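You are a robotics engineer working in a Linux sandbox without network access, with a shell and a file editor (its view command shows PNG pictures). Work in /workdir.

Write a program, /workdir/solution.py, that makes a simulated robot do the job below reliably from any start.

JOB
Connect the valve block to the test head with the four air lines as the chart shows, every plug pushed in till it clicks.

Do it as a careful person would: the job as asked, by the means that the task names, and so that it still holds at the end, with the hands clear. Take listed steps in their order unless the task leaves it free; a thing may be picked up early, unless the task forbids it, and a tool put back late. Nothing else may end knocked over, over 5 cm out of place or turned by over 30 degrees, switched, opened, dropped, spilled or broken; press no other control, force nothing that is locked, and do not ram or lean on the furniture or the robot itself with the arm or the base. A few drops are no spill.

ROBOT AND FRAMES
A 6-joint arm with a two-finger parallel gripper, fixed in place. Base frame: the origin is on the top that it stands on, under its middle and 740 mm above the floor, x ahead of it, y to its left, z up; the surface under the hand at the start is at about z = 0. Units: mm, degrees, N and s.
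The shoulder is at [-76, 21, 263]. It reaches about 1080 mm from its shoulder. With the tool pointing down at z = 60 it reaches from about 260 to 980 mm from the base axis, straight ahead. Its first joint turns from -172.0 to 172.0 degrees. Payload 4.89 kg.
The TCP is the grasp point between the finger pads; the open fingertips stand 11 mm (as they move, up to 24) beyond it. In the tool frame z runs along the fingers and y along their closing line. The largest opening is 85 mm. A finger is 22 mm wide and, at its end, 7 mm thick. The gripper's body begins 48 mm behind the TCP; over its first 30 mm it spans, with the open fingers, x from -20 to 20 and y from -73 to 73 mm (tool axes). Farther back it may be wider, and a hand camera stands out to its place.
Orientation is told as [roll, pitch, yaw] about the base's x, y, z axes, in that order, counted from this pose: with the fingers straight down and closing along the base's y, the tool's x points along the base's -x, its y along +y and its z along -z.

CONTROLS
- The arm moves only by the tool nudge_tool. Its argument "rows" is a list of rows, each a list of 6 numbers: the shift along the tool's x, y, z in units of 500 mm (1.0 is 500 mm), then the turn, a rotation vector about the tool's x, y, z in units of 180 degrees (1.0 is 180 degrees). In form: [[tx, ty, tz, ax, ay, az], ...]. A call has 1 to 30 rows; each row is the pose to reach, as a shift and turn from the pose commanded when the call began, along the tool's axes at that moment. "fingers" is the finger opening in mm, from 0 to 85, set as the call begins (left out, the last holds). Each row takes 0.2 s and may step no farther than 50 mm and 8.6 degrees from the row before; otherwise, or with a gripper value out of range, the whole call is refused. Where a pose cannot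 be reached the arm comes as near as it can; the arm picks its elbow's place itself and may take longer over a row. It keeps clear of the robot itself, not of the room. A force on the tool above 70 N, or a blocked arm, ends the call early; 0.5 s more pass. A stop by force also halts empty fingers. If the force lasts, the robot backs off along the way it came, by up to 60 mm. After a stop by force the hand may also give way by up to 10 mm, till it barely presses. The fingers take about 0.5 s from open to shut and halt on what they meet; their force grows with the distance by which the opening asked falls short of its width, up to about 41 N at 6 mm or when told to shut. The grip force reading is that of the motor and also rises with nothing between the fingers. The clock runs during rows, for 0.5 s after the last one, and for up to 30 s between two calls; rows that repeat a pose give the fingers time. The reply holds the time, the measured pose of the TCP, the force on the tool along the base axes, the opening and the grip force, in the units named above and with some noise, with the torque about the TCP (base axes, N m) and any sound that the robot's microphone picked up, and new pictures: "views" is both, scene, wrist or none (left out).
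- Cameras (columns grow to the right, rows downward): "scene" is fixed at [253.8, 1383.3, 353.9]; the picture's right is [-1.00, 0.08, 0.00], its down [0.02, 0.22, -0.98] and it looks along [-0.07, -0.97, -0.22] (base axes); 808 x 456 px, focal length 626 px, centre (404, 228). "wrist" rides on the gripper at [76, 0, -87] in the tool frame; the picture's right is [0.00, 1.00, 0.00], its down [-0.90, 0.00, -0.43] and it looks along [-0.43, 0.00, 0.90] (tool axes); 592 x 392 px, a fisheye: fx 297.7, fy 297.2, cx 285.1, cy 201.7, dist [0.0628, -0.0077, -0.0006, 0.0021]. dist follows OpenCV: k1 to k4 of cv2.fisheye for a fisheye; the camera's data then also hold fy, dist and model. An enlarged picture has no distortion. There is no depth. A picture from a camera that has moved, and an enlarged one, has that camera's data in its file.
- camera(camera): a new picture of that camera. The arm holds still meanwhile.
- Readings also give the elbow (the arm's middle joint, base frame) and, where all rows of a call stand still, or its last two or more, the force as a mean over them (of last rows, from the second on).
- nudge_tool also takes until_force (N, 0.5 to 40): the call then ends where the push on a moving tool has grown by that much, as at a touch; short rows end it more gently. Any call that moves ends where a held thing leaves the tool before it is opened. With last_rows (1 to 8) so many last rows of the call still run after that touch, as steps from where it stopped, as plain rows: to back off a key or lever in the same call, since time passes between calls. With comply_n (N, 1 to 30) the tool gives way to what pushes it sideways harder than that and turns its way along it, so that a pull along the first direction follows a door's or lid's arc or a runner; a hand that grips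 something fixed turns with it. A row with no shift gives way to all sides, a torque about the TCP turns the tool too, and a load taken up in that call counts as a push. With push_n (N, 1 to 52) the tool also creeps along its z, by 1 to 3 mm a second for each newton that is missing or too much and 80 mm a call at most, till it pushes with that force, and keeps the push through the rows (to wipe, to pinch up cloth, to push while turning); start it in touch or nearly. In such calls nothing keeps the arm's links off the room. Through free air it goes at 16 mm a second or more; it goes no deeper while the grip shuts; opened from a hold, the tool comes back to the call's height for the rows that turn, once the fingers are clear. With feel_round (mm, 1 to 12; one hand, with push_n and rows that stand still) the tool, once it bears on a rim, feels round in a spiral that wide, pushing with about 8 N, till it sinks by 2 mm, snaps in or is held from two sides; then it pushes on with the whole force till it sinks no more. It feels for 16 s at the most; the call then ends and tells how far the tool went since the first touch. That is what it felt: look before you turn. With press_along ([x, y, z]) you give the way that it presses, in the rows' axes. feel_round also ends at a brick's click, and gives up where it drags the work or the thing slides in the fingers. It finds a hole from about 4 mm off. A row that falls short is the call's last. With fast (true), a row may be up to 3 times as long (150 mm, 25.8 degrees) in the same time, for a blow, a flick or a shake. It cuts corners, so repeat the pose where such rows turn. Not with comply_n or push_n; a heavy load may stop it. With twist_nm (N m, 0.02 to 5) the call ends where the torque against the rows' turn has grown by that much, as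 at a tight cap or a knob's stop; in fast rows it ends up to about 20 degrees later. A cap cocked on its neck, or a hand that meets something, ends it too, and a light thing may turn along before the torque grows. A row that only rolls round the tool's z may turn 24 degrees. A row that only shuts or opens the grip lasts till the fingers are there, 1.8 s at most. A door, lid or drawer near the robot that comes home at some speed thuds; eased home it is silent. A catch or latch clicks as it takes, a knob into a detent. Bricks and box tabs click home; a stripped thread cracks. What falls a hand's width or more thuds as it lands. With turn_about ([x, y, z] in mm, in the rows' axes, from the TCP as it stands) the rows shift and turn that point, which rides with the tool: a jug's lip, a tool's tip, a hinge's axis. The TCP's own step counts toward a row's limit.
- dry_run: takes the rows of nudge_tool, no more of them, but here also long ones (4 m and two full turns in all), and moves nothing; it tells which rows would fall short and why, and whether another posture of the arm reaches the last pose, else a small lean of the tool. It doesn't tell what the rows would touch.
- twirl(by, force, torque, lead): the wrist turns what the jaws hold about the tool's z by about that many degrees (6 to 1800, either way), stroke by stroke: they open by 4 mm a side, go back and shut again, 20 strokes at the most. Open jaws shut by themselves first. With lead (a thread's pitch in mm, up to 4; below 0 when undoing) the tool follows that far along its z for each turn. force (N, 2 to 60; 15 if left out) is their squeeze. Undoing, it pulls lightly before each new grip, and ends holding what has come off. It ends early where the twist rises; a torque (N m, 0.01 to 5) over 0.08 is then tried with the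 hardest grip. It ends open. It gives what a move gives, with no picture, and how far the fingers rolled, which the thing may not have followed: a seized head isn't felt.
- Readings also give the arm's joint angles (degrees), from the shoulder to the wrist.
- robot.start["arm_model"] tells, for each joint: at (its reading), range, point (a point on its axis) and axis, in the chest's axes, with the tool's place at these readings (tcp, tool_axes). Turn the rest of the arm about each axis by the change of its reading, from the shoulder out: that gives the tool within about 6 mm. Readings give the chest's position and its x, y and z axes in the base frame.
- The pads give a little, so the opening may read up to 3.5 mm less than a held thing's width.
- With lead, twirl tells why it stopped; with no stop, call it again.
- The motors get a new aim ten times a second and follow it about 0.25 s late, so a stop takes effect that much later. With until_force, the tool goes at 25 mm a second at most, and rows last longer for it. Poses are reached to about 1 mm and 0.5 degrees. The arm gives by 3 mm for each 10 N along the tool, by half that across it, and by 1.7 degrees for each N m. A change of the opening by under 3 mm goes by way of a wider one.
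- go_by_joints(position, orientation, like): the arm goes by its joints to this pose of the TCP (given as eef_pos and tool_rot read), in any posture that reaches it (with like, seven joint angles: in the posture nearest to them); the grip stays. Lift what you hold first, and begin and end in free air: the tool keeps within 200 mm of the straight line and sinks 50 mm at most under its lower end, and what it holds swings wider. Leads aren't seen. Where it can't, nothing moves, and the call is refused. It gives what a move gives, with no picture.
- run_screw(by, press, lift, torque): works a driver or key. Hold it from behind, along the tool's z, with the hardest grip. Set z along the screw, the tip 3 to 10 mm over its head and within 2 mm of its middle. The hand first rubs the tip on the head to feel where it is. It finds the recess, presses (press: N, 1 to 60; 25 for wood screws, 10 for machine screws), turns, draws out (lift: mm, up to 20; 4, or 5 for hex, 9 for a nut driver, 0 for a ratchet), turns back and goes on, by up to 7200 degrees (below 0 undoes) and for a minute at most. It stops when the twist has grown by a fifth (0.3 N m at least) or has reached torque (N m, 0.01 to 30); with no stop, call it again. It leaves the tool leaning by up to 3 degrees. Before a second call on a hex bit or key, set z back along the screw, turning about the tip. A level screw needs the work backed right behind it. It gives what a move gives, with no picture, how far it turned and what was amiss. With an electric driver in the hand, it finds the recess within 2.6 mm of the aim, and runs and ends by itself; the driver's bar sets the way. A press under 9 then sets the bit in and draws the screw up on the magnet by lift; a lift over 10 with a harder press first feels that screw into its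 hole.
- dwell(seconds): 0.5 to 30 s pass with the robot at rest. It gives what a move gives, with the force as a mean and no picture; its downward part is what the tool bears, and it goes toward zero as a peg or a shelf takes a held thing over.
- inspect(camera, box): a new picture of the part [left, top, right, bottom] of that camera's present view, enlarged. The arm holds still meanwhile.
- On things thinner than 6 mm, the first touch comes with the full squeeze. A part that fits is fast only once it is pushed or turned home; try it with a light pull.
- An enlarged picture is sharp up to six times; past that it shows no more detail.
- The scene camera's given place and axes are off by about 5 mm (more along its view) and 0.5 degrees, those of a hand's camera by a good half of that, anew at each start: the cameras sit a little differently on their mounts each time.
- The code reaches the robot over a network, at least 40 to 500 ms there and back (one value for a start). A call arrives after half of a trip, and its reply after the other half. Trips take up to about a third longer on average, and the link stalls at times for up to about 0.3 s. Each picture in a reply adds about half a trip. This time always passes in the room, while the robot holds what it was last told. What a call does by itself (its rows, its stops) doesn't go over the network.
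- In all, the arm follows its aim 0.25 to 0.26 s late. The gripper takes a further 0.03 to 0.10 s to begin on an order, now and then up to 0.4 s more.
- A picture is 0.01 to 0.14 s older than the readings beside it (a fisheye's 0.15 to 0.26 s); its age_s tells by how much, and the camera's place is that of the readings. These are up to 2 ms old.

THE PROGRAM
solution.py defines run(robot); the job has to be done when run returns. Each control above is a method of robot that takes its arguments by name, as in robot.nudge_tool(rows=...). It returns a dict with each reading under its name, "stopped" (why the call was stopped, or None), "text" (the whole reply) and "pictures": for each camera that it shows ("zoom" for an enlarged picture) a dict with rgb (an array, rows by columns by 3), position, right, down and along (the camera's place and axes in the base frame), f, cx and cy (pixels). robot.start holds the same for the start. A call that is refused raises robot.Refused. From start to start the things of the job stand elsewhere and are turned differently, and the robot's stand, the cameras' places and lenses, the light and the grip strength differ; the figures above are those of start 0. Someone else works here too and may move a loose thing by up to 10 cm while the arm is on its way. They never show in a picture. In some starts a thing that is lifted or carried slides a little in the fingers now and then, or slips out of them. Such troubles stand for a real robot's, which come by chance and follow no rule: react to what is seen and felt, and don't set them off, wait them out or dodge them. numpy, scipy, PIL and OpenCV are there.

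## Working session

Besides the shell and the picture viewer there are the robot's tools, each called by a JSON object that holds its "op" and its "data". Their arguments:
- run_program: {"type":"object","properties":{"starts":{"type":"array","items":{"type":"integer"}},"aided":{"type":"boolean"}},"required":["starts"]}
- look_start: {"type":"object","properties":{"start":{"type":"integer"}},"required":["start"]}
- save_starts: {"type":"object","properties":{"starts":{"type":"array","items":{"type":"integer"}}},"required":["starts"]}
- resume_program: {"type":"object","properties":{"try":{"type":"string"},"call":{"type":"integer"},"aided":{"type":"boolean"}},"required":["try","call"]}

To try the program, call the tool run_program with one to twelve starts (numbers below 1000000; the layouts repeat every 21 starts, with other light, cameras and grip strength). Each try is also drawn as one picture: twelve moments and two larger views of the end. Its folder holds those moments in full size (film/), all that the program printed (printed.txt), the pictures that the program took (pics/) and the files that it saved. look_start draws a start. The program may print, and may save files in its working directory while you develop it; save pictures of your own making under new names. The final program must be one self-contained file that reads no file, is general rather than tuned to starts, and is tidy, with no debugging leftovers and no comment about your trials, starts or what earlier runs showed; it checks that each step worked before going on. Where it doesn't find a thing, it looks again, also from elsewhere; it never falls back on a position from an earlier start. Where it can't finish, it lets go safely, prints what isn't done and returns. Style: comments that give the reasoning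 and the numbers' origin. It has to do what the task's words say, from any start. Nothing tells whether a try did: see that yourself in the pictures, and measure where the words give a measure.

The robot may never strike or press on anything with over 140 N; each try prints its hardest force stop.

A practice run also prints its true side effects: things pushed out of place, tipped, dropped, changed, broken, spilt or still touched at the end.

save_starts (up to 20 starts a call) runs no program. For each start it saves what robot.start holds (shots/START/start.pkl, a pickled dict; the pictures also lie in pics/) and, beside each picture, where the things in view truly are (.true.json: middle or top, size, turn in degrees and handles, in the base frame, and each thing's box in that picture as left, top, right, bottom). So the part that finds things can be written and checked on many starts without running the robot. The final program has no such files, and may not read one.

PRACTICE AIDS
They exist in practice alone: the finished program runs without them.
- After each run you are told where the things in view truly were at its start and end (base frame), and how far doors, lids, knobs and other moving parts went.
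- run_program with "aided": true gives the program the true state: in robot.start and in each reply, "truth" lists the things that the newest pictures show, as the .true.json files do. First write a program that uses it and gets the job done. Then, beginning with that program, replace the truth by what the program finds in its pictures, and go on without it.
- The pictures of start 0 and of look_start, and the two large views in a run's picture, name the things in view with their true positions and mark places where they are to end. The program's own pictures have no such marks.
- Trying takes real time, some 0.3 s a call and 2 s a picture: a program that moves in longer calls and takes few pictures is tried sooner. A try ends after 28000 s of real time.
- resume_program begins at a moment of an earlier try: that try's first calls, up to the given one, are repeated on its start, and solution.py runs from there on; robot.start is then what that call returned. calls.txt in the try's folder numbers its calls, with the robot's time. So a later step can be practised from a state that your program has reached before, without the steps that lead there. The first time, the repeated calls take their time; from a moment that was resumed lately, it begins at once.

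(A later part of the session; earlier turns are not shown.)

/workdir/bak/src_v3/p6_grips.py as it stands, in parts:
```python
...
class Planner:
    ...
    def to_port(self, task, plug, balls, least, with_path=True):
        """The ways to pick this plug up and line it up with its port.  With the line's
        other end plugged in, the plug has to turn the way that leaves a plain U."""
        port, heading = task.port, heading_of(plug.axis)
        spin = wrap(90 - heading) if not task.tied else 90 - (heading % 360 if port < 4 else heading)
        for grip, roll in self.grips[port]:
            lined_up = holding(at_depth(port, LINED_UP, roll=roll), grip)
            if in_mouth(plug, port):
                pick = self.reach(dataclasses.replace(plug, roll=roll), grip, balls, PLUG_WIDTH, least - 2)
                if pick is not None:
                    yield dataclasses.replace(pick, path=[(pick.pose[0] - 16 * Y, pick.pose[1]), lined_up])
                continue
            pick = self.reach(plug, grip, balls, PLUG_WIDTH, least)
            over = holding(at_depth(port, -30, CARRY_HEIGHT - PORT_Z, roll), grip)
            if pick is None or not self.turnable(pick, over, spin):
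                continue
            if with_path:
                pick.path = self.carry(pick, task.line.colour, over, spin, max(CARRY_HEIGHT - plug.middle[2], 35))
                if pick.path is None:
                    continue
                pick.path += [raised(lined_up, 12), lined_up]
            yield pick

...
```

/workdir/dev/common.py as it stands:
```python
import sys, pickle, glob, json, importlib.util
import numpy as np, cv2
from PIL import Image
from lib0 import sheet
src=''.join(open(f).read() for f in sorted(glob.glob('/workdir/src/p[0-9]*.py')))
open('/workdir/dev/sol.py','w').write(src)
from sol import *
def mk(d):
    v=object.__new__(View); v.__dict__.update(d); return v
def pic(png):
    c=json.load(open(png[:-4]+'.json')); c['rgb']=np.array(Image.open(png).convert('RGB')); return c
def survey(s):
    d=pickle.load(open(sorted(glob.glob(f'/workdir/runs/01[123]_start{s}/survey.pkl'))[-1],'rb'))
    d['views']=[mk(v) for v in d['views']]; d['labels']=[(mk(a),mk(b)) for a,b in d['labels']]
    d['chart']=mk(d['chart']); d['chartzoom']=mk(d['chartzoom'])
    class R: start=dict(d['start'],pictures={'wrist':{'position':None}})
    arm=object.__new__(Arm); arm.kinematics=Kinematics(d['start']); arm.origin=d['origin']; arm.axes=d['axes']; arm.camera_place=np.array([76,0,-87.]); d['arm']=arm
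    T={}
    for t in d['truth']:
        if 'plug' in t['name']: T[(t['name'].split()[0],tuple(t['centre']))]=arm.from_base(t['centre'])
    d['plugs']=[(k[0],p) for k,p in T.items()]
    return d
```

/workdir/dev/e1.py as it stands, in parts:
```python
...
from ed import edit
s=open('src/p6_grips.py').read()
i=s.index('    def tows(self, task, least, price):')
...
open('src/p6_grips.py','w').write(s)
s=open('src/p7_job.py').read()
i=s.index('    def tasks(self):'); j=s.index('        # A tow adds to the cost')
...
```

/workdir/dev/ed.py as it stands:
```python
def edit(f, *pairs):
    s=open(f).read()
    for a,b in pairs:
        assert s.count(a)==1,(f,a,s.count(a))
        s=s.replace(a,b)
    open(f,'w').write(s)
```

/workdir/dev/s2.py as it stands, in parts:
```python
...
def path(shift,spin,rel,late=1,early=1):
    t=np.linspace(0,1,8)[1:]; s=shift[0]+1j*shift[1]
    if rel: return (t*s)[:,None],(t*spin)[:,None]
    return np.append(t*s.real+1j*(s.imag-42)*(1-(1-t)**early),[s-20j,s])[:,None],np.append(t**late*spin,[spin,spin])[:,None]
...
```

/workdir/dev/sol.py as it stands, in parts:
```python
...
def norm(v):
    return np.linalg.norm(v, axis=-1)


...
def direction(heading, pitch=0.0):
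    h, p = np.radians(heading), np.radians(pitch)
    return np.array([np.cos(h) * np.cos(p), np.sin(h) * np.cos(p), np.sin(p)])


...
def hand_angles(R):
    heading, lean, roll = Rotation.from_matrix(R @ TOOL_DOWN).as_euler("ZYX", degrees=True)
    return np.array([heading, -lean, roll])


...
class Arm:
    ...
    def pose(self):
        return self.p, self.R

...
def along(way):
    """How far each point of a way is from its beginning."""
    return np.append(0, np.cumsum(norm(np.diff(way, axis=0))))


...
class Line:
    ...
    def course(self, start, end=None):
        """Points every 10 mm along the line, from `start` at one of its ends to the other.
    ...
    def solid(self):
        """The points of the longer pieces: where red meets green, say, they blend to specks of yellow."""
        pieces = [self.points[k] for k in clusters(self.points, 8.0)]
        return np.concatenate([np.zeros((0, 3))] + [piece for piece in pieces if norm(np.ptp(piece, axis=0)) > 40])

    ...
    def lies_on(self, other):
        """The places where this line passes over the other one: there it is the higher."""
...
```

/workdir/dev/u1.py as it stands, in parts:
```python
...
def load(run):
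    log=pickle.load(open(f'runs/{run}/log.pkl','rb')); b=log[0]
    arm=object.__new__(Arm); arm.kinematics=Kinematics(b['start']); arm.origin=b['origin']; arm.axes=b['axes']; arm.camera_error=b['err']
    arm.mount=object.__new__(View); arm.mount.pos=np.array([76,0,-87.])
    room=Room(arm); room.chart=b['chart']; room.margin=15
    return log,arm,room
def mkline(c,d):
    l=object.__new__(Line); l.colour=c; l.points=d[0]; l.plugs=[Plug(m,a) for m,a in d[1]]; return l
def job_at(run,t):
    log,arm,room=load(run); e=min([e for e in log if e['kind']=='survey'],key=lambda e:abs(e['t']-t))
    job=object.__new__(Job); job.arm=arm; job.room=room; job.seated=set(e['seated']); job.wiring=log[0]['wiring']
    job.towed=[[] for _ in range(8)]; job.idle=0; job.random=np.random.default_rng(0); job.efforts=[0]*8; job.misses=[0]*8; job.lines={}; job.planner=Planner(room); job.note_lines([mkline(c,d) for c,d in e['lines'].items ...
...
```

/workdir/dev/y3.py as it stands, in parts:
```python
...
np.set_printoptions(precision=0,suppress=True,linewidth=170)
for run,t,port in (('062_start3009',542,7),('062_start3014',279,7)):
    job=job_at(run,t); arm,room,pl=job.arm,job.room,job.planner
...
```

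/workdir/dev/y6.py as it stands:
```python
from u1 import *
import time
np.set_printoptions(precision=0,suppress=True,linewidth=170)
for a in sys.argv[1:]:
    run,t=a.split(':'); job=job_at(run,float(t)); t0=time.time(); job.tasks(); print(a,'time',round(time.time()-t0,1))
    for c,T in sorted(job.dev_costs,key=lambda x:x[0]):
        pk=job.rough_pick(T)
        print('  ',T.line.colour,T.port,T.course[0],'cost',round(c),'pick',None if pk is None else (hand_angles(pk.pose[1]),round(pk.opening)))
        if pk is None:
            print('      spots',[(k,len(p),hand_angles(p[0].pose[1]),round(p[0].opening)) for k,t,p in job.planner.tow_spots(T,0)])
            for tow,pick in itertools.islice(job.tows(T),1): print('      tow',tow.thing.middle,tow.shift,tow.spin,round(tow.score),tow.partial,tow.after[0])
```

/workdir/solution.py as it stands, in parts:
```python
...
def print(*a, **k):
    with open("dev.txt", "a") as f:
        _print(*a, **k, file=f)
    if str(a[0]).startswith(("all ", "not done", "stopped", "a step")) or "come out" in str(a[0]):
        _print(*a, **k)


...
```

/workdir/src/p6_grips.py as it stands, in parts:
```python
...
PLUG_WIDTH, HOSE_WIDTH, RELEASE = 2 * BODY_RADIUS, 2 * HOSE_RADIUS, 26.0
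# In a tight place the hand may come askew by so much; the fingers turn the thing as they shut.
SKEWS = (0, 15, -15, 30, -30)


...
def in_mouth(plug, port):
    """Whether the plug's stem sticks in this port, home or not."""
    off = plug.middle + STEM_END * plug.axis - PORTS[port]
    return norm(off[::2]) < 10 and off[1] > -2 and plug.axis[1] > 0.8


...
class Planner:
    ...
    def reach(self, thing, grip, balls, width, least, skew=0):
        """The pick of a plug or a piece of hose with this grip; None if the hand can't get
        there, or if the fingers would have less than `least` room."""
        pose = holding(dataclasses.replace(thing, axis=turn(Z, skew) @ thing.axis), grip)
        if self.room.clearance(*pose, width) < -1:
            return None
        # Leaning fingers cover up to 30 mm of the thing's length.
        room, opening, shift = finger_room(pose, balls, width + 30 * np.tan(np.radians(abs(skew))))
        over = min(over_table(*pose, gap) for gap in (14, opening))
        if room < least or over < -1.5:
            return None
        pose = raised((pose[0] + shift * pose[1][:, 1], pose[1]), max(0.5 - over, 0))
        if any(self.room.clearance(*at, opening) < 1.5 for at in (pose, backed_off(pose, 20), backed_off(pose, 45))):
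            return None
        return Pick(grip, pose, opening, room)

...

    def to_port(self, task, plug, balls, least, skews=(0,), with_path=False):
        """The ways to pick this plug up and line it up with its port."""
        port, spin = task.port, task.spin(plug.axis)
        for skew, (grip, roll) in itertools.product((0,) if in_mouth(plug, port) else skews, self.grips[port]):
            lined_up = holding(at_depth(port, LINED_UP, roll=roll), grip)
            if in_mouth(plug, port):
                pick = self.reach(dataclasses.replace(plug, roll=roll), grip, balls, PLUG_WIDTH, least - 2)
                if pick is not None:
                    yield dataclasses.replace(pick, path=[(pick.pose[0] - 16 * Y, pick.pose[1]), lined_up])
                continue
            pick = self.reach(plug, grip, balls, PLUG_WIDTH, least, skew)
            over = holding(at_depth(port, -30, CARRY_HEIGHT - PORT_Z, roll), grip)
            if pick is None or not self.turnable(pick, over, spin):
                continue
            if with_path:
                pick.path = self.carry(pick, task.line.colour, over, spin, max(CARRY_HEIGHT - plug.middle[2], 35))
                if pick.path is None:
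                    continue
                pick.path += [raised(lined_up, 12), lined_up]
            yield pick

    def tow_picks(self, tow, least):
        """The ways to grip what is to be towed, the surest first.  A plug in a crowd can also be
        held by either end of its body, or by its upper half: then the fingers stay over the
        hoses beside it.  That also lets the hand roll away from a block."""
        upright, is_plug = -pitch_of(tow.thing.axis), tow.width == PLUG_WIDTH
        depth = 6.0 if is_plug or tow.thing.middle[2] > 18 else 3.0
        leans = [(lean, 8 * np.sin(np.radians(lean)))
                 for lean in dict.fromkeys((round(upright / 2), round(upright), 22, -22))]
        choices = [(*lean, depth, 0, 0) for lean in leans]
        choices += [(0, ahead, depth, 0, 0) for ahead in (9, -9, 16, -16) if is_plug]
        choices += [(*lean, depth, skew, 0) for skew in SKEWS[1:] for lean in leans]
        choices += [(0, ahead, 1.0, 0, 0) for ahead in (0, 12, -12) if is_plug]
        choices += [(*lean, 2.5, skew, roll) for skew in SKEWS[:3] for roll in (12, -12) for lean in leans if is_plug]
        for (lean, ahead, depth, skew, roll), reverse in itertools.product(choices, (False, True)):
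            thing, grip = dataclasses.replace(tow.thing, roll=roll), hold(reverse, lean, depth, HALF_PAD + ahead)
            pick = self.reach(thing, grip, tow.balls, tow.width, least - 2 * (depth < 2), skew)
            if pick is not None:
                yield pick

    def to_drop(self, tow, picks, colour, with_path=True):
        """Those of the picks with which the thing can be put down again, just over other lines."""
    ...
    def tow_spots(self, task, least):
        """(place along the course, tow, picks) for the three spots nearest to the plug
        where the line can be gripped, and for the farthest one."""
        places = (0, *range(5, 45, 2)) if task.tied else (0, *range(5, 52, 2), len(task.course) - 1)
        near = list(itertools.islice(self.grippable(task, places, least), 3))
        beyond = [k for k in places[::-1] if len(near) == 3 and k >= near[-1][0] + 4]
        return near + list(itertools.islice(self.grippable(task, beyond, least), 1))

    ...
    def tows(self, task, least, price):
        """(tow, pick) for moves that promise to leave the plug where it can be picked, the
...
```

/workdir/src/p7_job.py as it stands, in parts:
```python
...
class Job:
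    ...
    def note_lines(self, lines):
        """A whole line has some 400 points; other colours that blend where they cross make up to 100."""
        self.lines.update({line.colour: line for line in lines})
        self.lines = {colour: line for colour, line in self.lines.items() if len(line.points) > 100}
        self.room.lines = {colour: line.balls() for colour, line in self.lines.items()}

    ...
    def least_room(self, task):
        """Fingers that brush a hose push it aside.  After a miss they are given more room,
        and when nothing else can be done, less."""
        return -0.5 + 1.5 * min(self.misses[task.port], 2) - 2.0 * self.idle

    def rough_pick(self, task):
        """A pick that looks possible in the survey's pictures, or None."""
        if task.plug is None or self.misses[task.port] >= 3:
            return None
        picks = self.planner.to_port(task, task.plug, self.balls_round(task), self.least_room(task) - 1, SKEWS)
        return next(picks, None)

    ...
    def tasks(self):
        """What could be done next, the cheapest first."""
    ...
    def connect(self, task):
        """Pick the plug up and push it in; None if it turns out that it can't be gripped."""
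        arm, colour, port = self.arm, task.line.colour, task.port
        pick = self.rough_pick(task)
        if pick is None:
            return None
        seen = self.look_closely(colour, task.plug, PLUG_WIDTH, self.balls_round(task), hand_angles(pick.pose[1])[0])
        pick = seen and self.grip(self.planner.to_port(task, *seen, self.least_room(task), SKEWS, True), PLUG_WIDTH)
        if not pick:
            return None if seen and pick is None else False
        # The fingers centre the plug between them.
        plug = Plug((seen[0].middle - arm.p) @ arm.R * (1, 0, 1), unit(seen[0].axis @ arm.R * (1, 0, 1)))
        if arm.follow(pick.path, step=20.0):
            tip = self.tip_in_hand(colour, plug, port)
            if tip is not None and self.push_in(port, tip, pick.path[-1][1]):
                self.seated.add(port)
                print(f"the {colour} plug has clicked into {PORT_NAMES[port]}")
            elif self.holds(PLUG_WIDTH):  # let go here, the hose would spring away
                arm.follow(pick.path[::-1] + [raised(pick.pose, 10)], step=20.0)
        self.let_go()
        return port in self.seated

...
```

```bash
cd /workdir && for s in 3030 3035 3027 3024; do echo == $s; grep -v -E "^the |^bench" runs/063_start$s/dev.txt | cut -c1-150; done
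```

```text
== 3030
     close look failed blue (4 85 96) t 79
  t74 connect blue 0 (4 85 96) 114 -> False
     close look failed blue (4 84 97) t 102
  t96 connect blue 0 (4 84 97) 114 -> False
     close look failed blue (4 85 96) t 133
  t128 connect blue 0 (4 85 96) 114 -> False
     by (332 -45 7) w 14.0 shift (23 -39) 0 lift 37 22 score 20 True
     at (377 -88 94)     grip -> None 0 []
     by (261 -56 4) w 7.0 shift (14 -79) -30 lift 40 24 score 19 True
     ODD grip skew 15 roll 0 w 7.0 open 20 gap 5.2 -> True
  t180 tow red 5 (332 -45 7) seen -> True
     ODD grip skew -30 roll 0.0 w 14.0 open 43 gap 14.0 -> True
     lean -18 room 1.8 slip [5.1, -0.1] [0.2 12.8 0.1 F14 snap]
  t239 connect yellow 4 (343 -196 7) 3 -> True
     ODD grip skew 30 roll 0.0 w 14.0 open 43 gap 14.1 -> True
     lean 18 room 12.0 slip [2.4, 0.5] [0.0 13.4 0.4 F10 snap]
  t293 connect yellow 1 (-205 -227 8) 179 -> True
     by (50 -7 89) w 7.0 shift (-96 -80) 60 lift 46 28 score 21 True
     ODD grip skew -30 roll 0 w 7.0 open 36 gap 5.1 -> True
  t360 tow blue 0 (4 84 92) seen -> True
     ODD grip skew -30 roll 0.0 w 14.0 open 43 gap 13.6 -> True
     lean -30 room -0.0 slip [3.5, 0.0] [-0.5 -2.0 0.1 F0] [-0.3 3.5 -0.6 F1] [0.1 4.9 -0.6 F1] [0.2 4.9 -2.8 F2] [-0.1 5.1 -2.7 F-0] [0.1 5.4 2.7 F3]
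  t407 connect blue 6 (391 -140 7) -12 -> False
     ODD grip skew -30 roll 0.0 w 14.0 open 43 gap 13.8 -> True
     lean -30 room 12.0 slip [4.8, 0.0] [-1.4 1.1 -0.7 F1] [-0.7 0.9 -1.6 F2] [0.1 1.1 2.2 F2] [-2.4 1.2 -0.6 F2] [1.5 9.9 0.6 F-0] [1.6 13.6 0.7 F13 
  t510 connect blue 6 (414 -136 7) -5 -> True
     by (-142 -135 7) w 14.0 shift (23 39) -60 lift 35 22 score 44 True
     ODD grip skew -15 roll 12 w 14.0 open 34 gap 14.0 -> True
  t581 tow blue 0 (-142 -135 7) seen -> True
     ODD grip skew -30 roll 0.0 w 14.0 open 43 gap 14.3 -> True
     lean 18 room 5.7 slip [3.8, 0.8] [0.0 12.0 -0.2 F-4] [0.0 12.9 0.0 F9 snap]
  t631 connect blue 0 (-126 -99 7) 147 -> True
     ODD grip skew 30 roll 0.0 w 14.0 open 43 gap 14.4 -> True
     lean -18 room 12.0 slip [-2.0, 0.1] [-0.0 10.2 -0.4 F-2] [-0.0 11.8 -0.3 F9 snap]
  t673 connect red 5 (311 -194 7) -7 -> True
     ODD grip skew 30 roll 0.0 w 14.0 open 43 gap 14.1 -> True
     lean 18 room 12.0 slip [0.0, -0.0] [-0.3 -1.9 1.0 F-0] [-0.2 12.1 -0.3 F-0 snap]
  t729 connect red 3 (-187 -152 8) 171 -> True
     by (170 -32 4) w 7.0 shift (-96 -80) -60 lift 38 23 score 16 True
     ODD grip skew 15 roll 0 w 7.0 open 27 gap 5.5 -> True
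     t 804 heard None stop stopped in row 9: the force on the tool changed by as much a F (5 2 -4) at (152 -47 122) gap 5.1
  t776 tow green 7 (453 -6 7) seen -> True
     by (212 -53 4) w 7.0 shift (-63 -108) -60 lift 37 22 score 9 True
     ODD grip skew 15 roll 0 w 7.0 open 20 gap 5.3 -> True
  t838 tow green 7 (449 -6 7) seen -> True
     ODD grip skew 30 roll 0.0 w 14.0 open 43 gap 14.1 -> True
     lean -30 room 12.0 slip [4.0, 0.0] [-0.1 10.3 0.2 F1] [-0.2 14.0 0.4 F12 snap]
  t883 connect green 7 (386 -114 7) 13 -> True
     ODD grip skew -30 roll 0.0 w 14.0 open 39 gap 13.6 -> True
     lean 18 room 1.1 slip [0.0, 0.0] [0.1 10.1 -0.6 F-3] [0.1 12.7 -0.7 F9 snap]
  t939 connect green 2 (-59 -40 7) 145 -> True
all four lines are connected as the chart shows
== 3035
     ODD grip skew -30 roll 0.0 w 14.0 open 43 gap 14.0 -> True
     lean 18 room 1.3 slip [0.0, 0.0] [-0.3 13.1 0.2 F11 snap]
  t26 connect yellow 1 (-45 -213 7) -180 -> True
     ODD grip skew -30 roll 0.0 w 14.0 open 43 gap 14.0 -> True
     lean -18 room 12.0 slip [0.0, -0.0] [-0.2 0.2 1.7 F2] [0.1 13.2 -1.8 F1 snap]
  t61 connect yellow 4 (475 -219 7) 4 -> True
     ODD grip skew 30 roll 0.0 w 14.0 open 43 gap 14.0 -> True
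     lean -18 room 12.0 slip [-2.3, 0.1] [-0.3 12.2 0.1 F0 snap]
  t104 connect red 5 (374 -194 7) 19 -> True
     ODD grip skew 30 roll 0.0 w 14.0 open 43 gap 14.0 -> True
     lean 18 room 12.0 slip [0.0, 0.0] [-0.4 13.1 -0.3 F11 snap]
  t145 connect red 3 (-131 -193 7) 158 -> True
     ODD grip skew 30 roll 0.0 w 14.0 open 43 gap 14.0 -> True
     lean -30 room 3.5 slip [4.0, 0.0] [-1.2 12.8 -0.8 F9 snap]
  t180 connect blue 6 (378 -87 7) -2 -> True
     ODD grip skew -30 roll 0.0 w 14.0 open 43 gap 14.0 -> True
     lean 18 room 12.0 slip [3.8, 0.8] [0.2 13.2 0.2 F10 snap]
  t219 connect blue 0 (-138 -69 7) 162 -> True
     ODD grip skew 30 roll 0.0 w 14.0 open 43 gap 13.7 -> True
     lean -30 room 12.0 slip [2.3, 0.0] [-0.2 1.3 0.3 F1] [0.6 1.5 -2.7 F1] [0.6 1.6 2.0 F1] [-1.6 11.2 -0.2 F-2] [-1.7 12.4 0.1 F10] [-2.1 12.8 0.6 F
  t253 connect green 7 (400 -52 7) -6 -> True
     by (-29 -41 4) w 7.0 shift (14 -79) 0 lift 35 22 score 33 True
     ODD grip skew 30 roll 0 w 7.0 open 36 gap 5.6 -> True
  t315 tow green 2 (-88 -6 7) seen -> True
     ODD grip skew -30 roll 0.0 w 14.0 open 43 gap 13.6 -> True
     lean 18 room 12.0 slip [-3.1, -0.7] [-0.2 8.0 0.0 F-3] [-0.3 11.1 -0.1 F15 snap]
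  t357 connect green 2 (-76 -97 7) 157 -> True
all four lines are connected as the chart shows
== 3027
     by (-34 -203 7) w 14.0 shift (-192 161) -30 lift 35 22 score -8 True
     ODD grip skew 15 roll 12 w 14.0 open 30 gap 13.9 -> True
  t29 tow yellow 4 (516 -203 8) seen -> True
     ODD grip skew -30 roll 0.0 w 14.0 open 43 gap 14.4 -> True
     lean -18 room 10.0 slip [2.3, -0.1] [-0.3 13.1 -1.0 F0 snap]
  t66 connect yellow 4 (302 -188 7) -10 -> True
     ODD grip skew 30 roll 0.0 w 14.0 open 43 gap 13.6 -> True
     lean 18 room 12.0 slip [0.0, -0.0] [-0.4 9.0 0.4 F-2] [-0.6 11.3 0.3 F11 snap]
  t115 connect yellow 1 (-213 -58 7) 155 -> True
     ODD grip skew 30 roll 0.0 w 14.0 open 43 gap 14.2 -> True
     lean 26 room 12.0 slip [2.2, 0.6] [0.1 13.9 -0.1 F9 snap]
  t157 connect red 5 (432 -151 7) -8 -> True
     ODD grip skew 30 roll 0.0 w 14.0 open 43 gap 14.0 -> True
     lean 18 room 12.0 slip [2.4, 0.5] [-0.5 13.4 0.2 F9 snap]
  t200 connect red 3 (-133 -106 7) 157 -> True
     ODD grip skew -30 roll 0.0 w 14.0 open 43 gap 14.1 -> True
     lean 26 room 12.0 slip [0.0, 0.0] [-1.0 11.7 0.3 F2 snap]
  t246 connect blue 6 (350 -95 7) 5 -> True
     ODD grip skew -30 roll 0.0 w 14.0 open 43 gap 13.8 -> True
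     lean 18 room 12.0 slip [0.0, 0.0] [-0.2 11.4 0.4 F9 snap]
  t288 connect blue 0 (-145 -188 7) -180 -> True
     t 331 heard None stop out of reach, approached as far as the arm can F (-1 -0 -0) at (463 -62 257) gap 85.3
     by (-43 -28 4) w 7.0 shift (-63 -108) -60 lift 40 24 score -63 False
     ODD grip skew 30 roll 0 w 7.0 open 36 gap 4.7 -> True
  t333 tow green 7 (449 -5 7) seen -> True
     by (205 -120 4) w 7.0 shift (-45 0) -60 lift 36 22 score 3 True
     ODD grip skew 30 roll 0 w 7.0 open 29 gap 5.3 -> True
  t365 tow green 7 (348 -26 7) seen -> True
     ODD grip skew 30 roll 0.0 w 14.0 open 43 gap 14.1 -> True
     lean 26 room 12.0 slip [2.5, 0.7] [-0.9 -1.1 -0.0 F2] [-0.2 -1.4 -2.6 F1] [0.5 -1.1 1.2 F0] [-2.4 7.1 -0.4 F-0] [-1.8 11.8 -0.9 F15 snap]
  t396 connect green 7 (329 -163 7) -20 -> True
     ODD grip skew -30 roll 0.0 w 14.0 open 43 gap 14.2 -> True
     lean 18 room 12.0 slip [0.0, 0.0] [-0.4 10.8 0.5 F-2] [0.1 12.8 0.4 F9 snap]
  t448 connect green 2 (-101 -182 7) 169 -> True
all four lines are connected as the chart shows
== 3024
     ODD grip skew -30 roll 0.0 w 14.0 open 43 gap 13.7 -> True
     lean -18 room 12.0 slip [0.0, 0.0] [-0.1 14.3 -0.0 F12 snap]
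  t28 connect yellow 4 (360 -187 7) -2 -> True
     ODD grip skew 30 roll 0.0 w 14.0 open 36 gap 13.7 -> True
     lean 18 room 1.6 slip [2.1, 0.5] [-0.3 13.3 1.2 F13] [-0.3 13.3 1.1 F9] [-0.4 13.3 1.2 F9] [-0.4 13.3 1.2 F0] [0.3 11.2 0.5 F-1] [0.2 10.8 0.4 F1
  t72 connect yellow 1 (-216 -163 7) 169 -> True
     ODD grip skew 30 roll 0.0 w 14.0 open 43 gap 13.8 -> True
     lean -18 room 12.0 slip [-0.0, 0.0] [-0.2 12.2 -0.2 F0 snap]
  t119 connect red 5 (310 -143 7) -9 -> True
     ODD grip skew 30 roll 0.0 w 14.0 open 43 gap 13.6 -> True
     lean 18 room 12.0 slip [0.0, 0.0] [-0.3 12.6 0.2 F11 snap]
  t160 connect red 3 (-183 -10 7) 158 -> True
     ODD grip skew 30 roll 0.0 w 14.0 open 43 gap 14.0 -> True
     gap 0.0 for 14.0
     lean 26 room 12.0 slip [-3.2, -0.9] [-0.7 11.1 -0.6 F2] [-0.4 11.1 -0.8 F22] [-0.4 11.1 -0.7 F-0] [-0.4 11.1 -0.7 F0] [-0.1 5.6 -0.6 F-1] [-0.1 5
     gap 0.0 for 14.0
  t200 connect green 7 (391 -67 7) 33 -> False
     by (102 -189 12) w 7.0 shift (-235 86) -30 lift 35 22 score -29 True
     ODD grip skew 30 roll 0 w 7.0 open 36 gap 5.0 -> True
  t250 tow green 7 (372 -28 7) seen -> True
     by (103 -262 -0) w 7.0 shift (-90 156) -60 lift 100 60 score 17 True
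     ODD grip skew 30 roll 0 w 7.0 open 36 gap 5.5 -> True
  t295 tow blue 0 (29 -317 -119) unseen -> True
     ODD grip skew 30 roll 0.0 w 14.0 open 43 gap 13.8 -> True
     lean 26 room 12.0 slip [0.0, -0.0] [-0.5 10.7 0.6 F1 snap]
  t337 connect blue 6 (367 -53 7) 34 -> True
     ODD grip skew -30 roll 0.0 w 14.0 open 43 gap 14.1 -> True
     lean 18 room 12.0 slip [2.8, 0.6] [0.0 13.1 -0.2 F-3] [0.0 13.2 -0.3 F6] [0.1 13.2 -0.3 F5] [-0.0 13.2 -0.3 F-0] [0.3 9.4 1.0 F-0] [0.2 9.4 0.9 F
  t379 connect blue 0 (-135 -117 7) 168 -> True
     by (3 -112 8) w 7.0 shift (-23 -39) 60 lift 35 22 score 18 True
     ODD grip skew 30 roll 0 w 7.0 open 36 gap 5.6 -> True
  t429 tow green 7 (157 -229 4) unseen -> True
     by (-34 -117 8) w 7.0 shift (-90 156) -60 lift 38 23 score 1 True
     ODD grip skew 30 roll 0 w 7.0 open 36 gap 5.4 -> True
  t466 tow green 7 (144 -229 6) unseen -> True
     by (-422 -6 8) w 14.0 shift (117 -43) 0 lift 35 22 score 34 True
     ODD grip skew 15 roll -12 w 14.0 open 34 gap 13.9 -> True
  t515 tow green 2 (-422 -6 8) seen -> True
     by (-386 -4 7) w 14.0 shift (75 -27) 0 lift 35 22 score 36 True
     t 565 heard None stop stopped in row 4: the force on the tool changed by as much a F (-0 -1 -0) at (-384 -7 27) gap 33.4
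     ODD grip skew 15 roll -12 w 14.0 open 34 gap 14.2 -> True
  t550 tow green 2 (-386 -4 7) seen -> True
     by (-188 99 4) w 7.0 shift (63 -108) 30 lift 39 23 score 27 True
     ODD grip skew -30 roll 0 w 7.0 open 36 gap 5.5 -> True
  t587 tow green 2 (-385 28 7) seen -> True
     at (17 -165 95)     grip -> None 0 []
  t626 connect green 7 (57 -216 7) -83 -> None
     by (57 -216 7) w 14.0 shift (96 80) 0 lift 35 22 score 50 True
     ODD grip skew 15 roll 12 w 14.0 open 30 gap 14.3 -> True
  t631 tow green 7 (57 -216 7) seen -> True
     ODD grip skew -30 roll 0.0 w 14.0 open 43 gap 13.9 -> True
     lean 18 room 12.0 slip [-3.8, -0.8] [-0.2 5.3 -0.3 F-1] [-0.0 9.2 0.0 F-2 snap]
  t676 connect green 2 (-332 9 7) 175 -> True
     by (151 -253 9) w 7.0 shift (-14 79) -60 lift 36 22 score 31 True
     ODD grip skew 30 roll 0 w 7.0 open 36 gap 5.6 -> True
  t720 tow green 7 (261 -102 7) seen -> True
     by (186 -205 14) w 7.0 shift (8 44) -60 lift 35 22 score 50 True
     ODD grip skew -30 roll 0 w 7.0 open 36 gap 5.4 -> True
  t754 tow green 7 (306 -83 7) seen -> True
     by (354 -97 11) w 14.0 shift (169 -62) 0 lift 35 22 score 59 True
     ODD grip skew 15 roll 12 w 14.0 open 34 gap 14.0 -> True
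  t797 tow green 7 (354 -97 11) seen -> True
     ODD grip skew 30 roll 0.0 w 14.0 open 43 gap 14.2 -> True
     lean -30 room 12.0 slip [2.0, 0.0] [-0.6 13.4 -0.5 F10 snap]
  t835 connect green 7 (529 -169 7) 2 -> True
all four lines are connected as the chart shows
```

```bash
cd /workdir && export OMP_NUM_THREADS=1 && cat > /tmp/e.py <<'E'
import sys; sys.path.insert(0,'dev')
from ed import edit
edit('src/p6_grips.py',
('''# In a tight place the hand may come askew by so much; the fingers turn the thing as they shut.
SKEWS = (0, 15, -15, 30, -30)
''',''),
('''        there, or if the fingers would have less than `least` room."""
''','''        there, or if the fingers would have less than `least` room.  With `skew` the hand
        comes askew by that angle, and the fingers turn the thing as they shut."""
'''),
('''    def to_port(self, task, plug, balls, least, skews=(0,), with_path=False):''','''    def to_port(self, task, plug, balls, least, with_path=False):'''),
('''        for skew, (grip, roll) in itertools.product((0,) if in_mouth(plug, port) else skews, self.grips[port]):
''','''        for grip, roll in self.grips[port]:
'''),
('''PLUG_WIDTH, least, skew)''','''PLUG_WIDTH, least)'''),
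('''        """The ways to grip what is to be towed, the surest first.  A plug in a crowd can also be
        held by either end of its body, or by its upper half: then the fingers stay over the
        hoses beside it.  That also lets the hand roll away from a block."""
''','''        """The ways to grip what is to be towed, the surest first.  A tow needs no exact grip, so
        in a tight place the hand may come askew.  A plug can also be held by either end of
        its body, or by its upper half: then the fingers stay over the hoses beside it, and the
        hand can roll away from a block without a finger meeting the table."""
'''),
('''for skew in SKEWS[1:] for lean in leans]''','''for skew in (15, -15, 30, -30) for lean in leans]'''),
('''        choices += [(*lean, 2.5, skew, roll) for skew in SKEWS[:3] for roll in (12, -12) for lean in leans if is_plug]
''','''        choices += [(*lean, 2.5, skew, roll) for skew in (0, 15, -15, 30, -30) for roll in (12, -12)
                    for lean in leans if is_plug]
'''))
edit('src/p7_job.py',
('''self.least_room(task) - 1, SKEWS)''','''self.least_room(task) - 1)'''),
('''self.least_room(task), SKEWS, True)''','''self.least_room(task), True)'''))
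E
python /tmp/e.py && python dev/y6.py 062_start3009:542 062_start3014:279 063_start3027:333 && cat > dev/y7.py <<'E'
from u1 import *
import time
from scipy.interpolate import CubicSpline
np.set_printoptions(precision=0,suppress=True,linewidth=170)
def made(job,c,way,heading):
    way=np.array(way,float); at=along(way); pts=CubicSpline(at,way)(np.arange(0,at[-1],1.5)); print('length',along(pts)[-1])
    pts=pts+np.random.default_rng(1).normal(0,.5,pts.shape)
    job.note_lines([mkline(c,(pts,[(way[-1],direction(heading))]))])
def rep(job):
    t0=time.time(); job.tasks(); print('time',round(time.time()-t0,1))
    for c,T in sorted(job.dev_costs,key=lambda x:x[0]):
        print('  ',T.line.colour,T.port,T.course[0],along(T.course)[-1],'cost',round(c),'pick',job.rough_pick(T) is not None)
        print('      spots',[(k,len(p),hand_angles(p[0].pose[1]),round(p[0].opening)) for k,t,p in job.planner.tow_spots(T,0)])
        for tow,pick in itertools.islice(job.tows(T),4): print('      tow',tow.thing.middle,tow.shift,tow.spin,round(tow.score),tow.partial,tow.after[0],any(job.planner.to_drop(tow,[pick],T.line.colour)))
job=job_at('062_start3009',607)
made(job,'green',[(80,-13,40),(80,-40,39),(70,-75,25),(35,-75,8),(30,-45,4),(80,-32,4),(170,-33,4),(300,-40,4),(400,-24,4),(430,-22,6),(456,-22,7)],0); rep(job)
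job=job_at('062_start3014',324); job.seated.add(7)
made(job,'green',[(350,-13,40),(350,-40,39),(360,-100,28),(400,-145,20),(450,-190,5),(495,-180,4),(495,-140,4),(450,-130,4),(390,-145,4),(335,-110,4),(321,-55,5),(320,-24,8)],90); rep(job)
E
python dev/y7.py
```

```text
062_start3009:542 time 0.5
   green 7 [453.  -6.   7.] cost 29 pick None
      spots [(0, 2, array([-20., -21.,  13.]), 43), (25, 1, array([-170.,  -22.,    0.]), 27), (29, 4, array([-14.,  -0.,   0.]), 19), (55, 12, array([-173.,   -0.,    0.]), 26)]
      tow [453.  -6.   7.] [ -22. -123.    0.] 0 34 False [ 433. -132.    7.]
   green 2 [-93. -64.   7.] cost 84 pick (array([-173.,   18.,    0.]), 26)
062_start3014:279 time 0.5
   green 7 [399. -51.   7.] cost 38 pick None
      spots [(0, 12, array([-20., -22.,   0.]), 34), (5, 2, array([-34., -22.,   0.]), 36), (19, 3, array([ 6., 22., -0.]), 27), (55, 12, array([176.,  -0.,   0.]), 26)]
      tow [399. -51.   7.] [ -8. -44.   0.] 0 38 False [391. -96.   7.]
   green 2 [-147.   -4.    7.] cost 44 pick (array([ -4., -18.,  -0.]), 26)
063_start3027:333 time 0.5
   green 7 [449.  -5.   7.] cost 90 pick None
      spots [(49, 6, array([ 0., 22.,  0.]), 19), (55, 12, array([-177.,   -0.,    0.]), 26)]
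      tow [-43. -28.   4.] [ -63. -108.    0.] -60 -63 True [354. -23.   7.]
   green 2 [-96. -30.   7.] cost 91 pick (array([-177.,   18.,    0.]), 26)
length 572.996930016021
time 0.4
   green 7 [456. -22.   7.] 569.0173285716396 cost -10 pick False
      spots [(0, 11, array([ 0., -0., 12.]), 26), (27, 3, array([-4., -0.,  0.]), 19)]
      tow [456. -22.   7.] [-14. -79.   0.] 0 36 False [ 438. -102.    7.] True
      tow [456. -22.   7.] [ 14. -79.   0.] 0 36 False [ 461. -100.    7.] True
      tow [456. -22.   7.] [-40. -69.   0.] 0 36 False [415. -92.   7.] True
      tow [456. -22.   7.] [ 40. -69.   0.] 0 34 False [478. -87.   7.] True
length 578.260145689132
time 0.6
   green 2 [320. -24.   8.] 572.9879764772144 cost -165 pick False
      spots [(7, 3, array([111.,  -0.,   0.]), 12), (19, 12, array([-161.,   -0.,    0.]), 19), (23, 12, array([172.,  -0.,   0.]), 19), (43, 12, array([-43.,  -4.,   0.]), 19)]
      tow [328. -96.   4.] [ 75. -27.   0.] 60 0 False [346. -87.   7.] True
      tow [ 431. -135.    4.] [-235.   86.    0.] 30 0 False [ 76. -98.   7.] True
      tow [328. -96.   4.] [320.   0.   0.] -60 -2 False [704. -48.   7.] True
      tow [328. -96.   4.] [-117.  -43.    0.] 60 -3 True [ 159. -106.    7.] True
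```

```bash
cd /workdir && export OMP_NUM_THREADS=1 && L=$(for d in runs/05[7-9]_* runs/063_*; do s=${d##*start}; [ $((s%21)) = 3 ] && basename $d; done); echo $L; python dev/show.py $L
```

```text
057_start402 059_start444 063_start3027
```

View /workdir/dev/a.png

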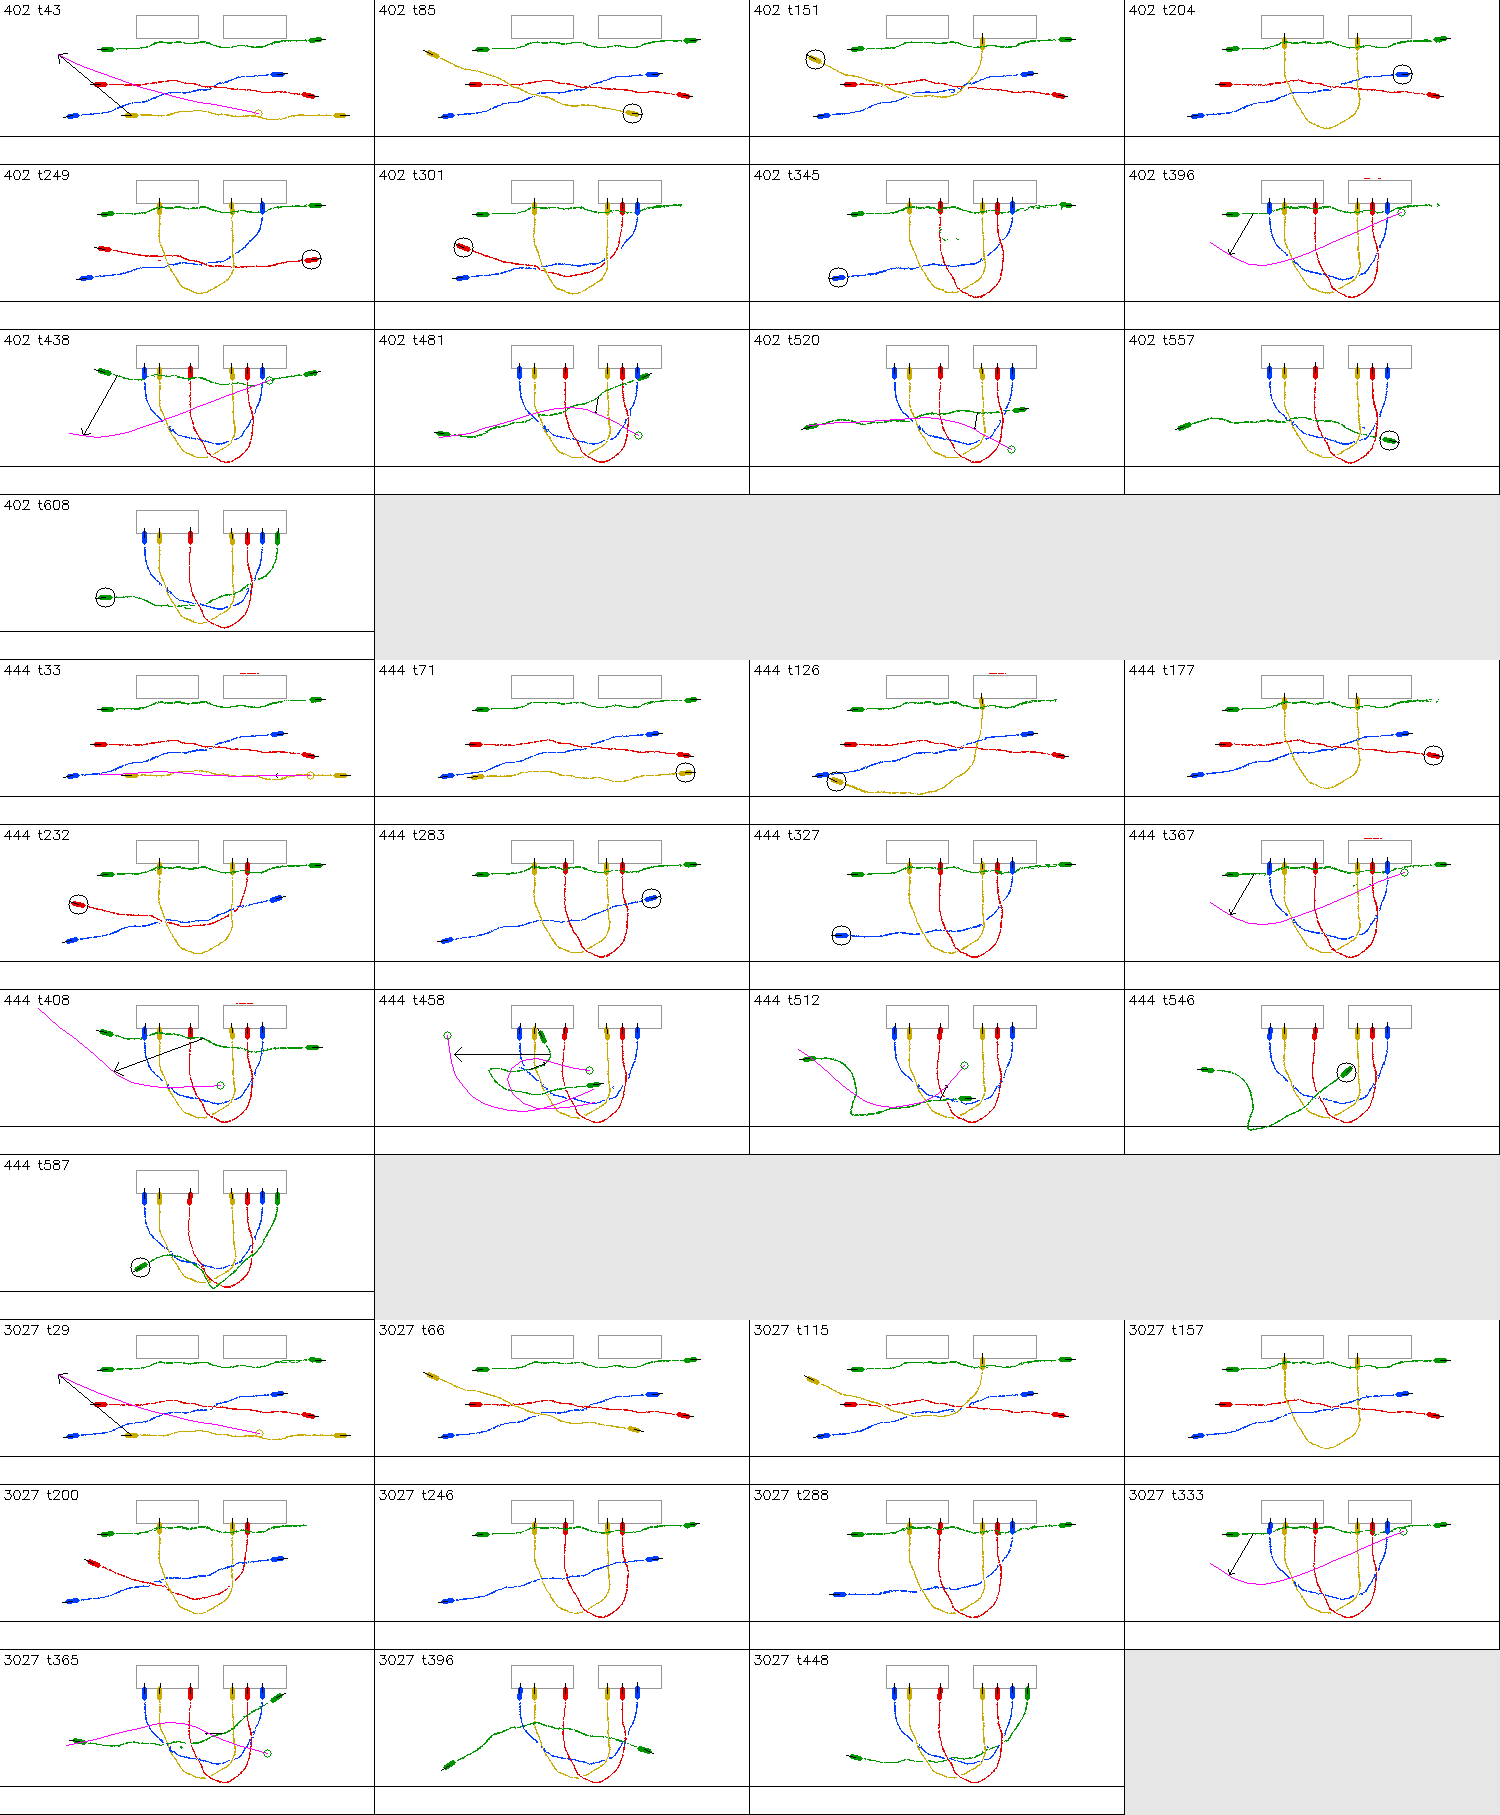

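```bash
cd /workdir && export OMP_NUM_THREADS=1 && cat > dev/y8.py <<'E'
from u1 import *
rows=[]
for d in sorted(glob.glob('runs/0[4-9]*/log.pkl')):
    n=int(d[5:8])
    if n<46 or 53<=n<=56: continue
    log=pickle.load(open(d,'rb'))
    S=[i for i,e in enumerate(log) if e['kind']=='survey']
    for a,b in zip(S,S[1:]):
        between=log[a+1:b]
        if any(e['kind']=='connect' and e.get('result') is not None for e in between): continue
        tows=[e for e in between if e['kind']=='tow']
        if not tows: continue
        t=tows[-1]; c=t['colour']
        if c not in log[b]['lines'] or t['course'][:,2].min()<-20: continue
        lines={k:mkline(k,v) for k,v in log[a]['lines'].items()}; me=lines[c]; nxt=mkline(c,log[b]['lines'][c])
        if not nxt.plugs: continue
        err=min(norm(p.middle[:2]-t['after'][0][:2]) for p in nxt.plugs)
        shape=np.mean(cKDTree(nxt.points[:,:2]).query(t['after'][:,:2])[0])
        path=t['at'][:2]+np.linspace(0,1,40)[:,None]*t['shift'][:2]
        cover=[o for o in lines.values() if o is not me and o.lies_on(me)]
        dc=min([cKDTree(o.solid[:,:2]).query(path)[0].min() for o in cover],default=999)
        da=min([cKDTree(o.solid[:,:2]).query(path)[0].min() for o in lines.values() if o is not me and len(o.solid)],default=999)
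        k=norm(t['course']-t['at']).argmin()
        rows.append((d[5:-8],round(log[a]['t']),c,k,norm(t['shift']),len(cover),dc,da,err,shape))
pickle.dump(rows,open('dev/towstats.pkl','wb'))
A=np.array([r[3:] for r in rows],float); k,L,nc,dc,da,err,shape=A.T
def st(name,m): print(f"{name:34s} n {m.sum():3d} len {np.median(L[m]):4.0f} plug err med {np.median(err[m]):4.0f} p80 {np.percentile(err[m],80):4.0f}  shape med {np.median(shape[m]):4.0f} p80 {np.percentile(shape[m],80):4.0f}") if m.sum() else None
for nm,g in (('plug',k<3),('near',(k>=3)&(k<16)),('far',k>=16)):
    st(nm+' uncovered, no crossing',g&(nc==0)&(da>6)); st(nm+' uncovered, crossing',g&(nc==0)&(da<=6))
    st(nm+' covered, no crossing',g&(nc>0)&(dc>6)); st(nm+' covered, crosses cover',g&(nc>0)&(dc<=6))
E
python dev/y8.py
```

```text
plug uncovered, no crossing        n  27 len   80 plug err med    4 p80   17  shape med    6 p80   12
plug uncovered, crossing           n   5 len   80 plug err med    2 p80   52  shape med    6 p80   15
plug covered, no crossing          n  42 len   45 plug err med    6 p80   12  shape med    5 p80    8
plug covered, crosses cover        n   2 len  152 plug err med   40 p80   57  shape med   29 p80   36
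near uncovered, no crossing        n  13 len   45 plug err med   19 p80   96  shape med   12 p80   21
near uncovered, crossing           n  17 len   80 plug err med   12 p80   35  shape med   11 p80   21
near covered, no crossing          n  67 len   45 plug err med   12 p80   36  shape med    8 p80   15
near covered, crosses cover        n  28 len   80 plug err med   12 p80   89  shape med   10 p80   18
far uncovered, no crossing         n  22 len  125 plug err med   64 p80   91  shape med   24 p80   73
far uncovered, crossing            n  18 len  180 plug err med    9 p80   44  shape med   10 p80   25
far covered, no crossing           n 105 len  125 plug err med   28 p80   73  shape med   17 p80   27
far covered, crosses cover         n  29 len  125 plug err med   57 p80  125  shape med   24 p80   48
```

```bash
cd /workdir && grep -B4 -E "t(396|438) tow" runs/057_start402/dev.txt | cut -c1-170; grep -B5 -E "t(367|408) tow" runs/059_start444/dev.txt | cut -c1-170; echo; grep -h -E "stop .*gap (4|5|6|13|14)\." runs/05[7-9]*/dev.txt runs/06*/dev.txt | sed 's/the force on the tool changed by as much a//' | cut -c1-150
```

```text
  t345 connect blue 0 (-148 -196 7) -174 -> True
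     by (-42 -28 4) w 7.0 shift (-63 -108) -60 lift 40 24 score -63 False
     t 421 heard None stop stopped in row 10: the force on the tool changed by as much  F (6 2 -2) at (-81 -95 64) gap 5.1
the green line has been moved to free its plug
  t396 tow green 7 (445 -6 14) unseen -> True
     by (-70 -21 4) w 7.0 shift (-90 -156) 0 lift 40 24 score -58 False
the green line has been moved to free its plug
  t438 tow green 7 (438 -15 7) seen -> True
the blue plug has clicked into valve port 1
  t327 connect blue 0 (-138 -192 7) 178 -> True
     by (-39 -28 4) w 7.0 shift (-63 -108) -60 lift 35 22 score -63 False
     t 391 heard None stop stopped in row 9: the force on the tool changed by as much a F (8 2 -1) at (-89 -100 62) gap 5.7
the green line has been moved to free its plug
  t367 tow green 7 (451 -5 7) seen -> True
     by (155 -28 4) w 7.0 shift (-235 -86) -30 lift 39 23 score -22 True
     t 433 heard None stop stopped in row 7: the force on the tool changed by as much a F (0 0 -4) at (153 -28 116) gap 5.5
the green line has been moved to free its plug
  t408 tow green 7 (442 -52 7) seen -> True

     t 421 heard None stop stopped in row 10: the force on the tool changed by as much  F (6 2 -2) at (-81 -95 64) gap 5.1
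     t 298 heard None stop stopped in row 22: the force on the tool changed by as much  F (-5 2 -2) at (331 -128 107) gap 13.5
     t 460 heard None stop stopped in row 14: the force on the tool changed by as much  F (1 -2 6) at (268 -65 48) gap 5.3
     t 391 heard None stop stopped in row 9:  F (8 2 -1) at (-89 -100 62) gap 5.7
     t 433 heard None stop stopped in row 7:  F (0 0 -4) at (153 -28 116) gap 5.5
     t 804 heard None stop stopped in row 9:  F (5 2 -4) at (152 -47 122) gap 5.1
```

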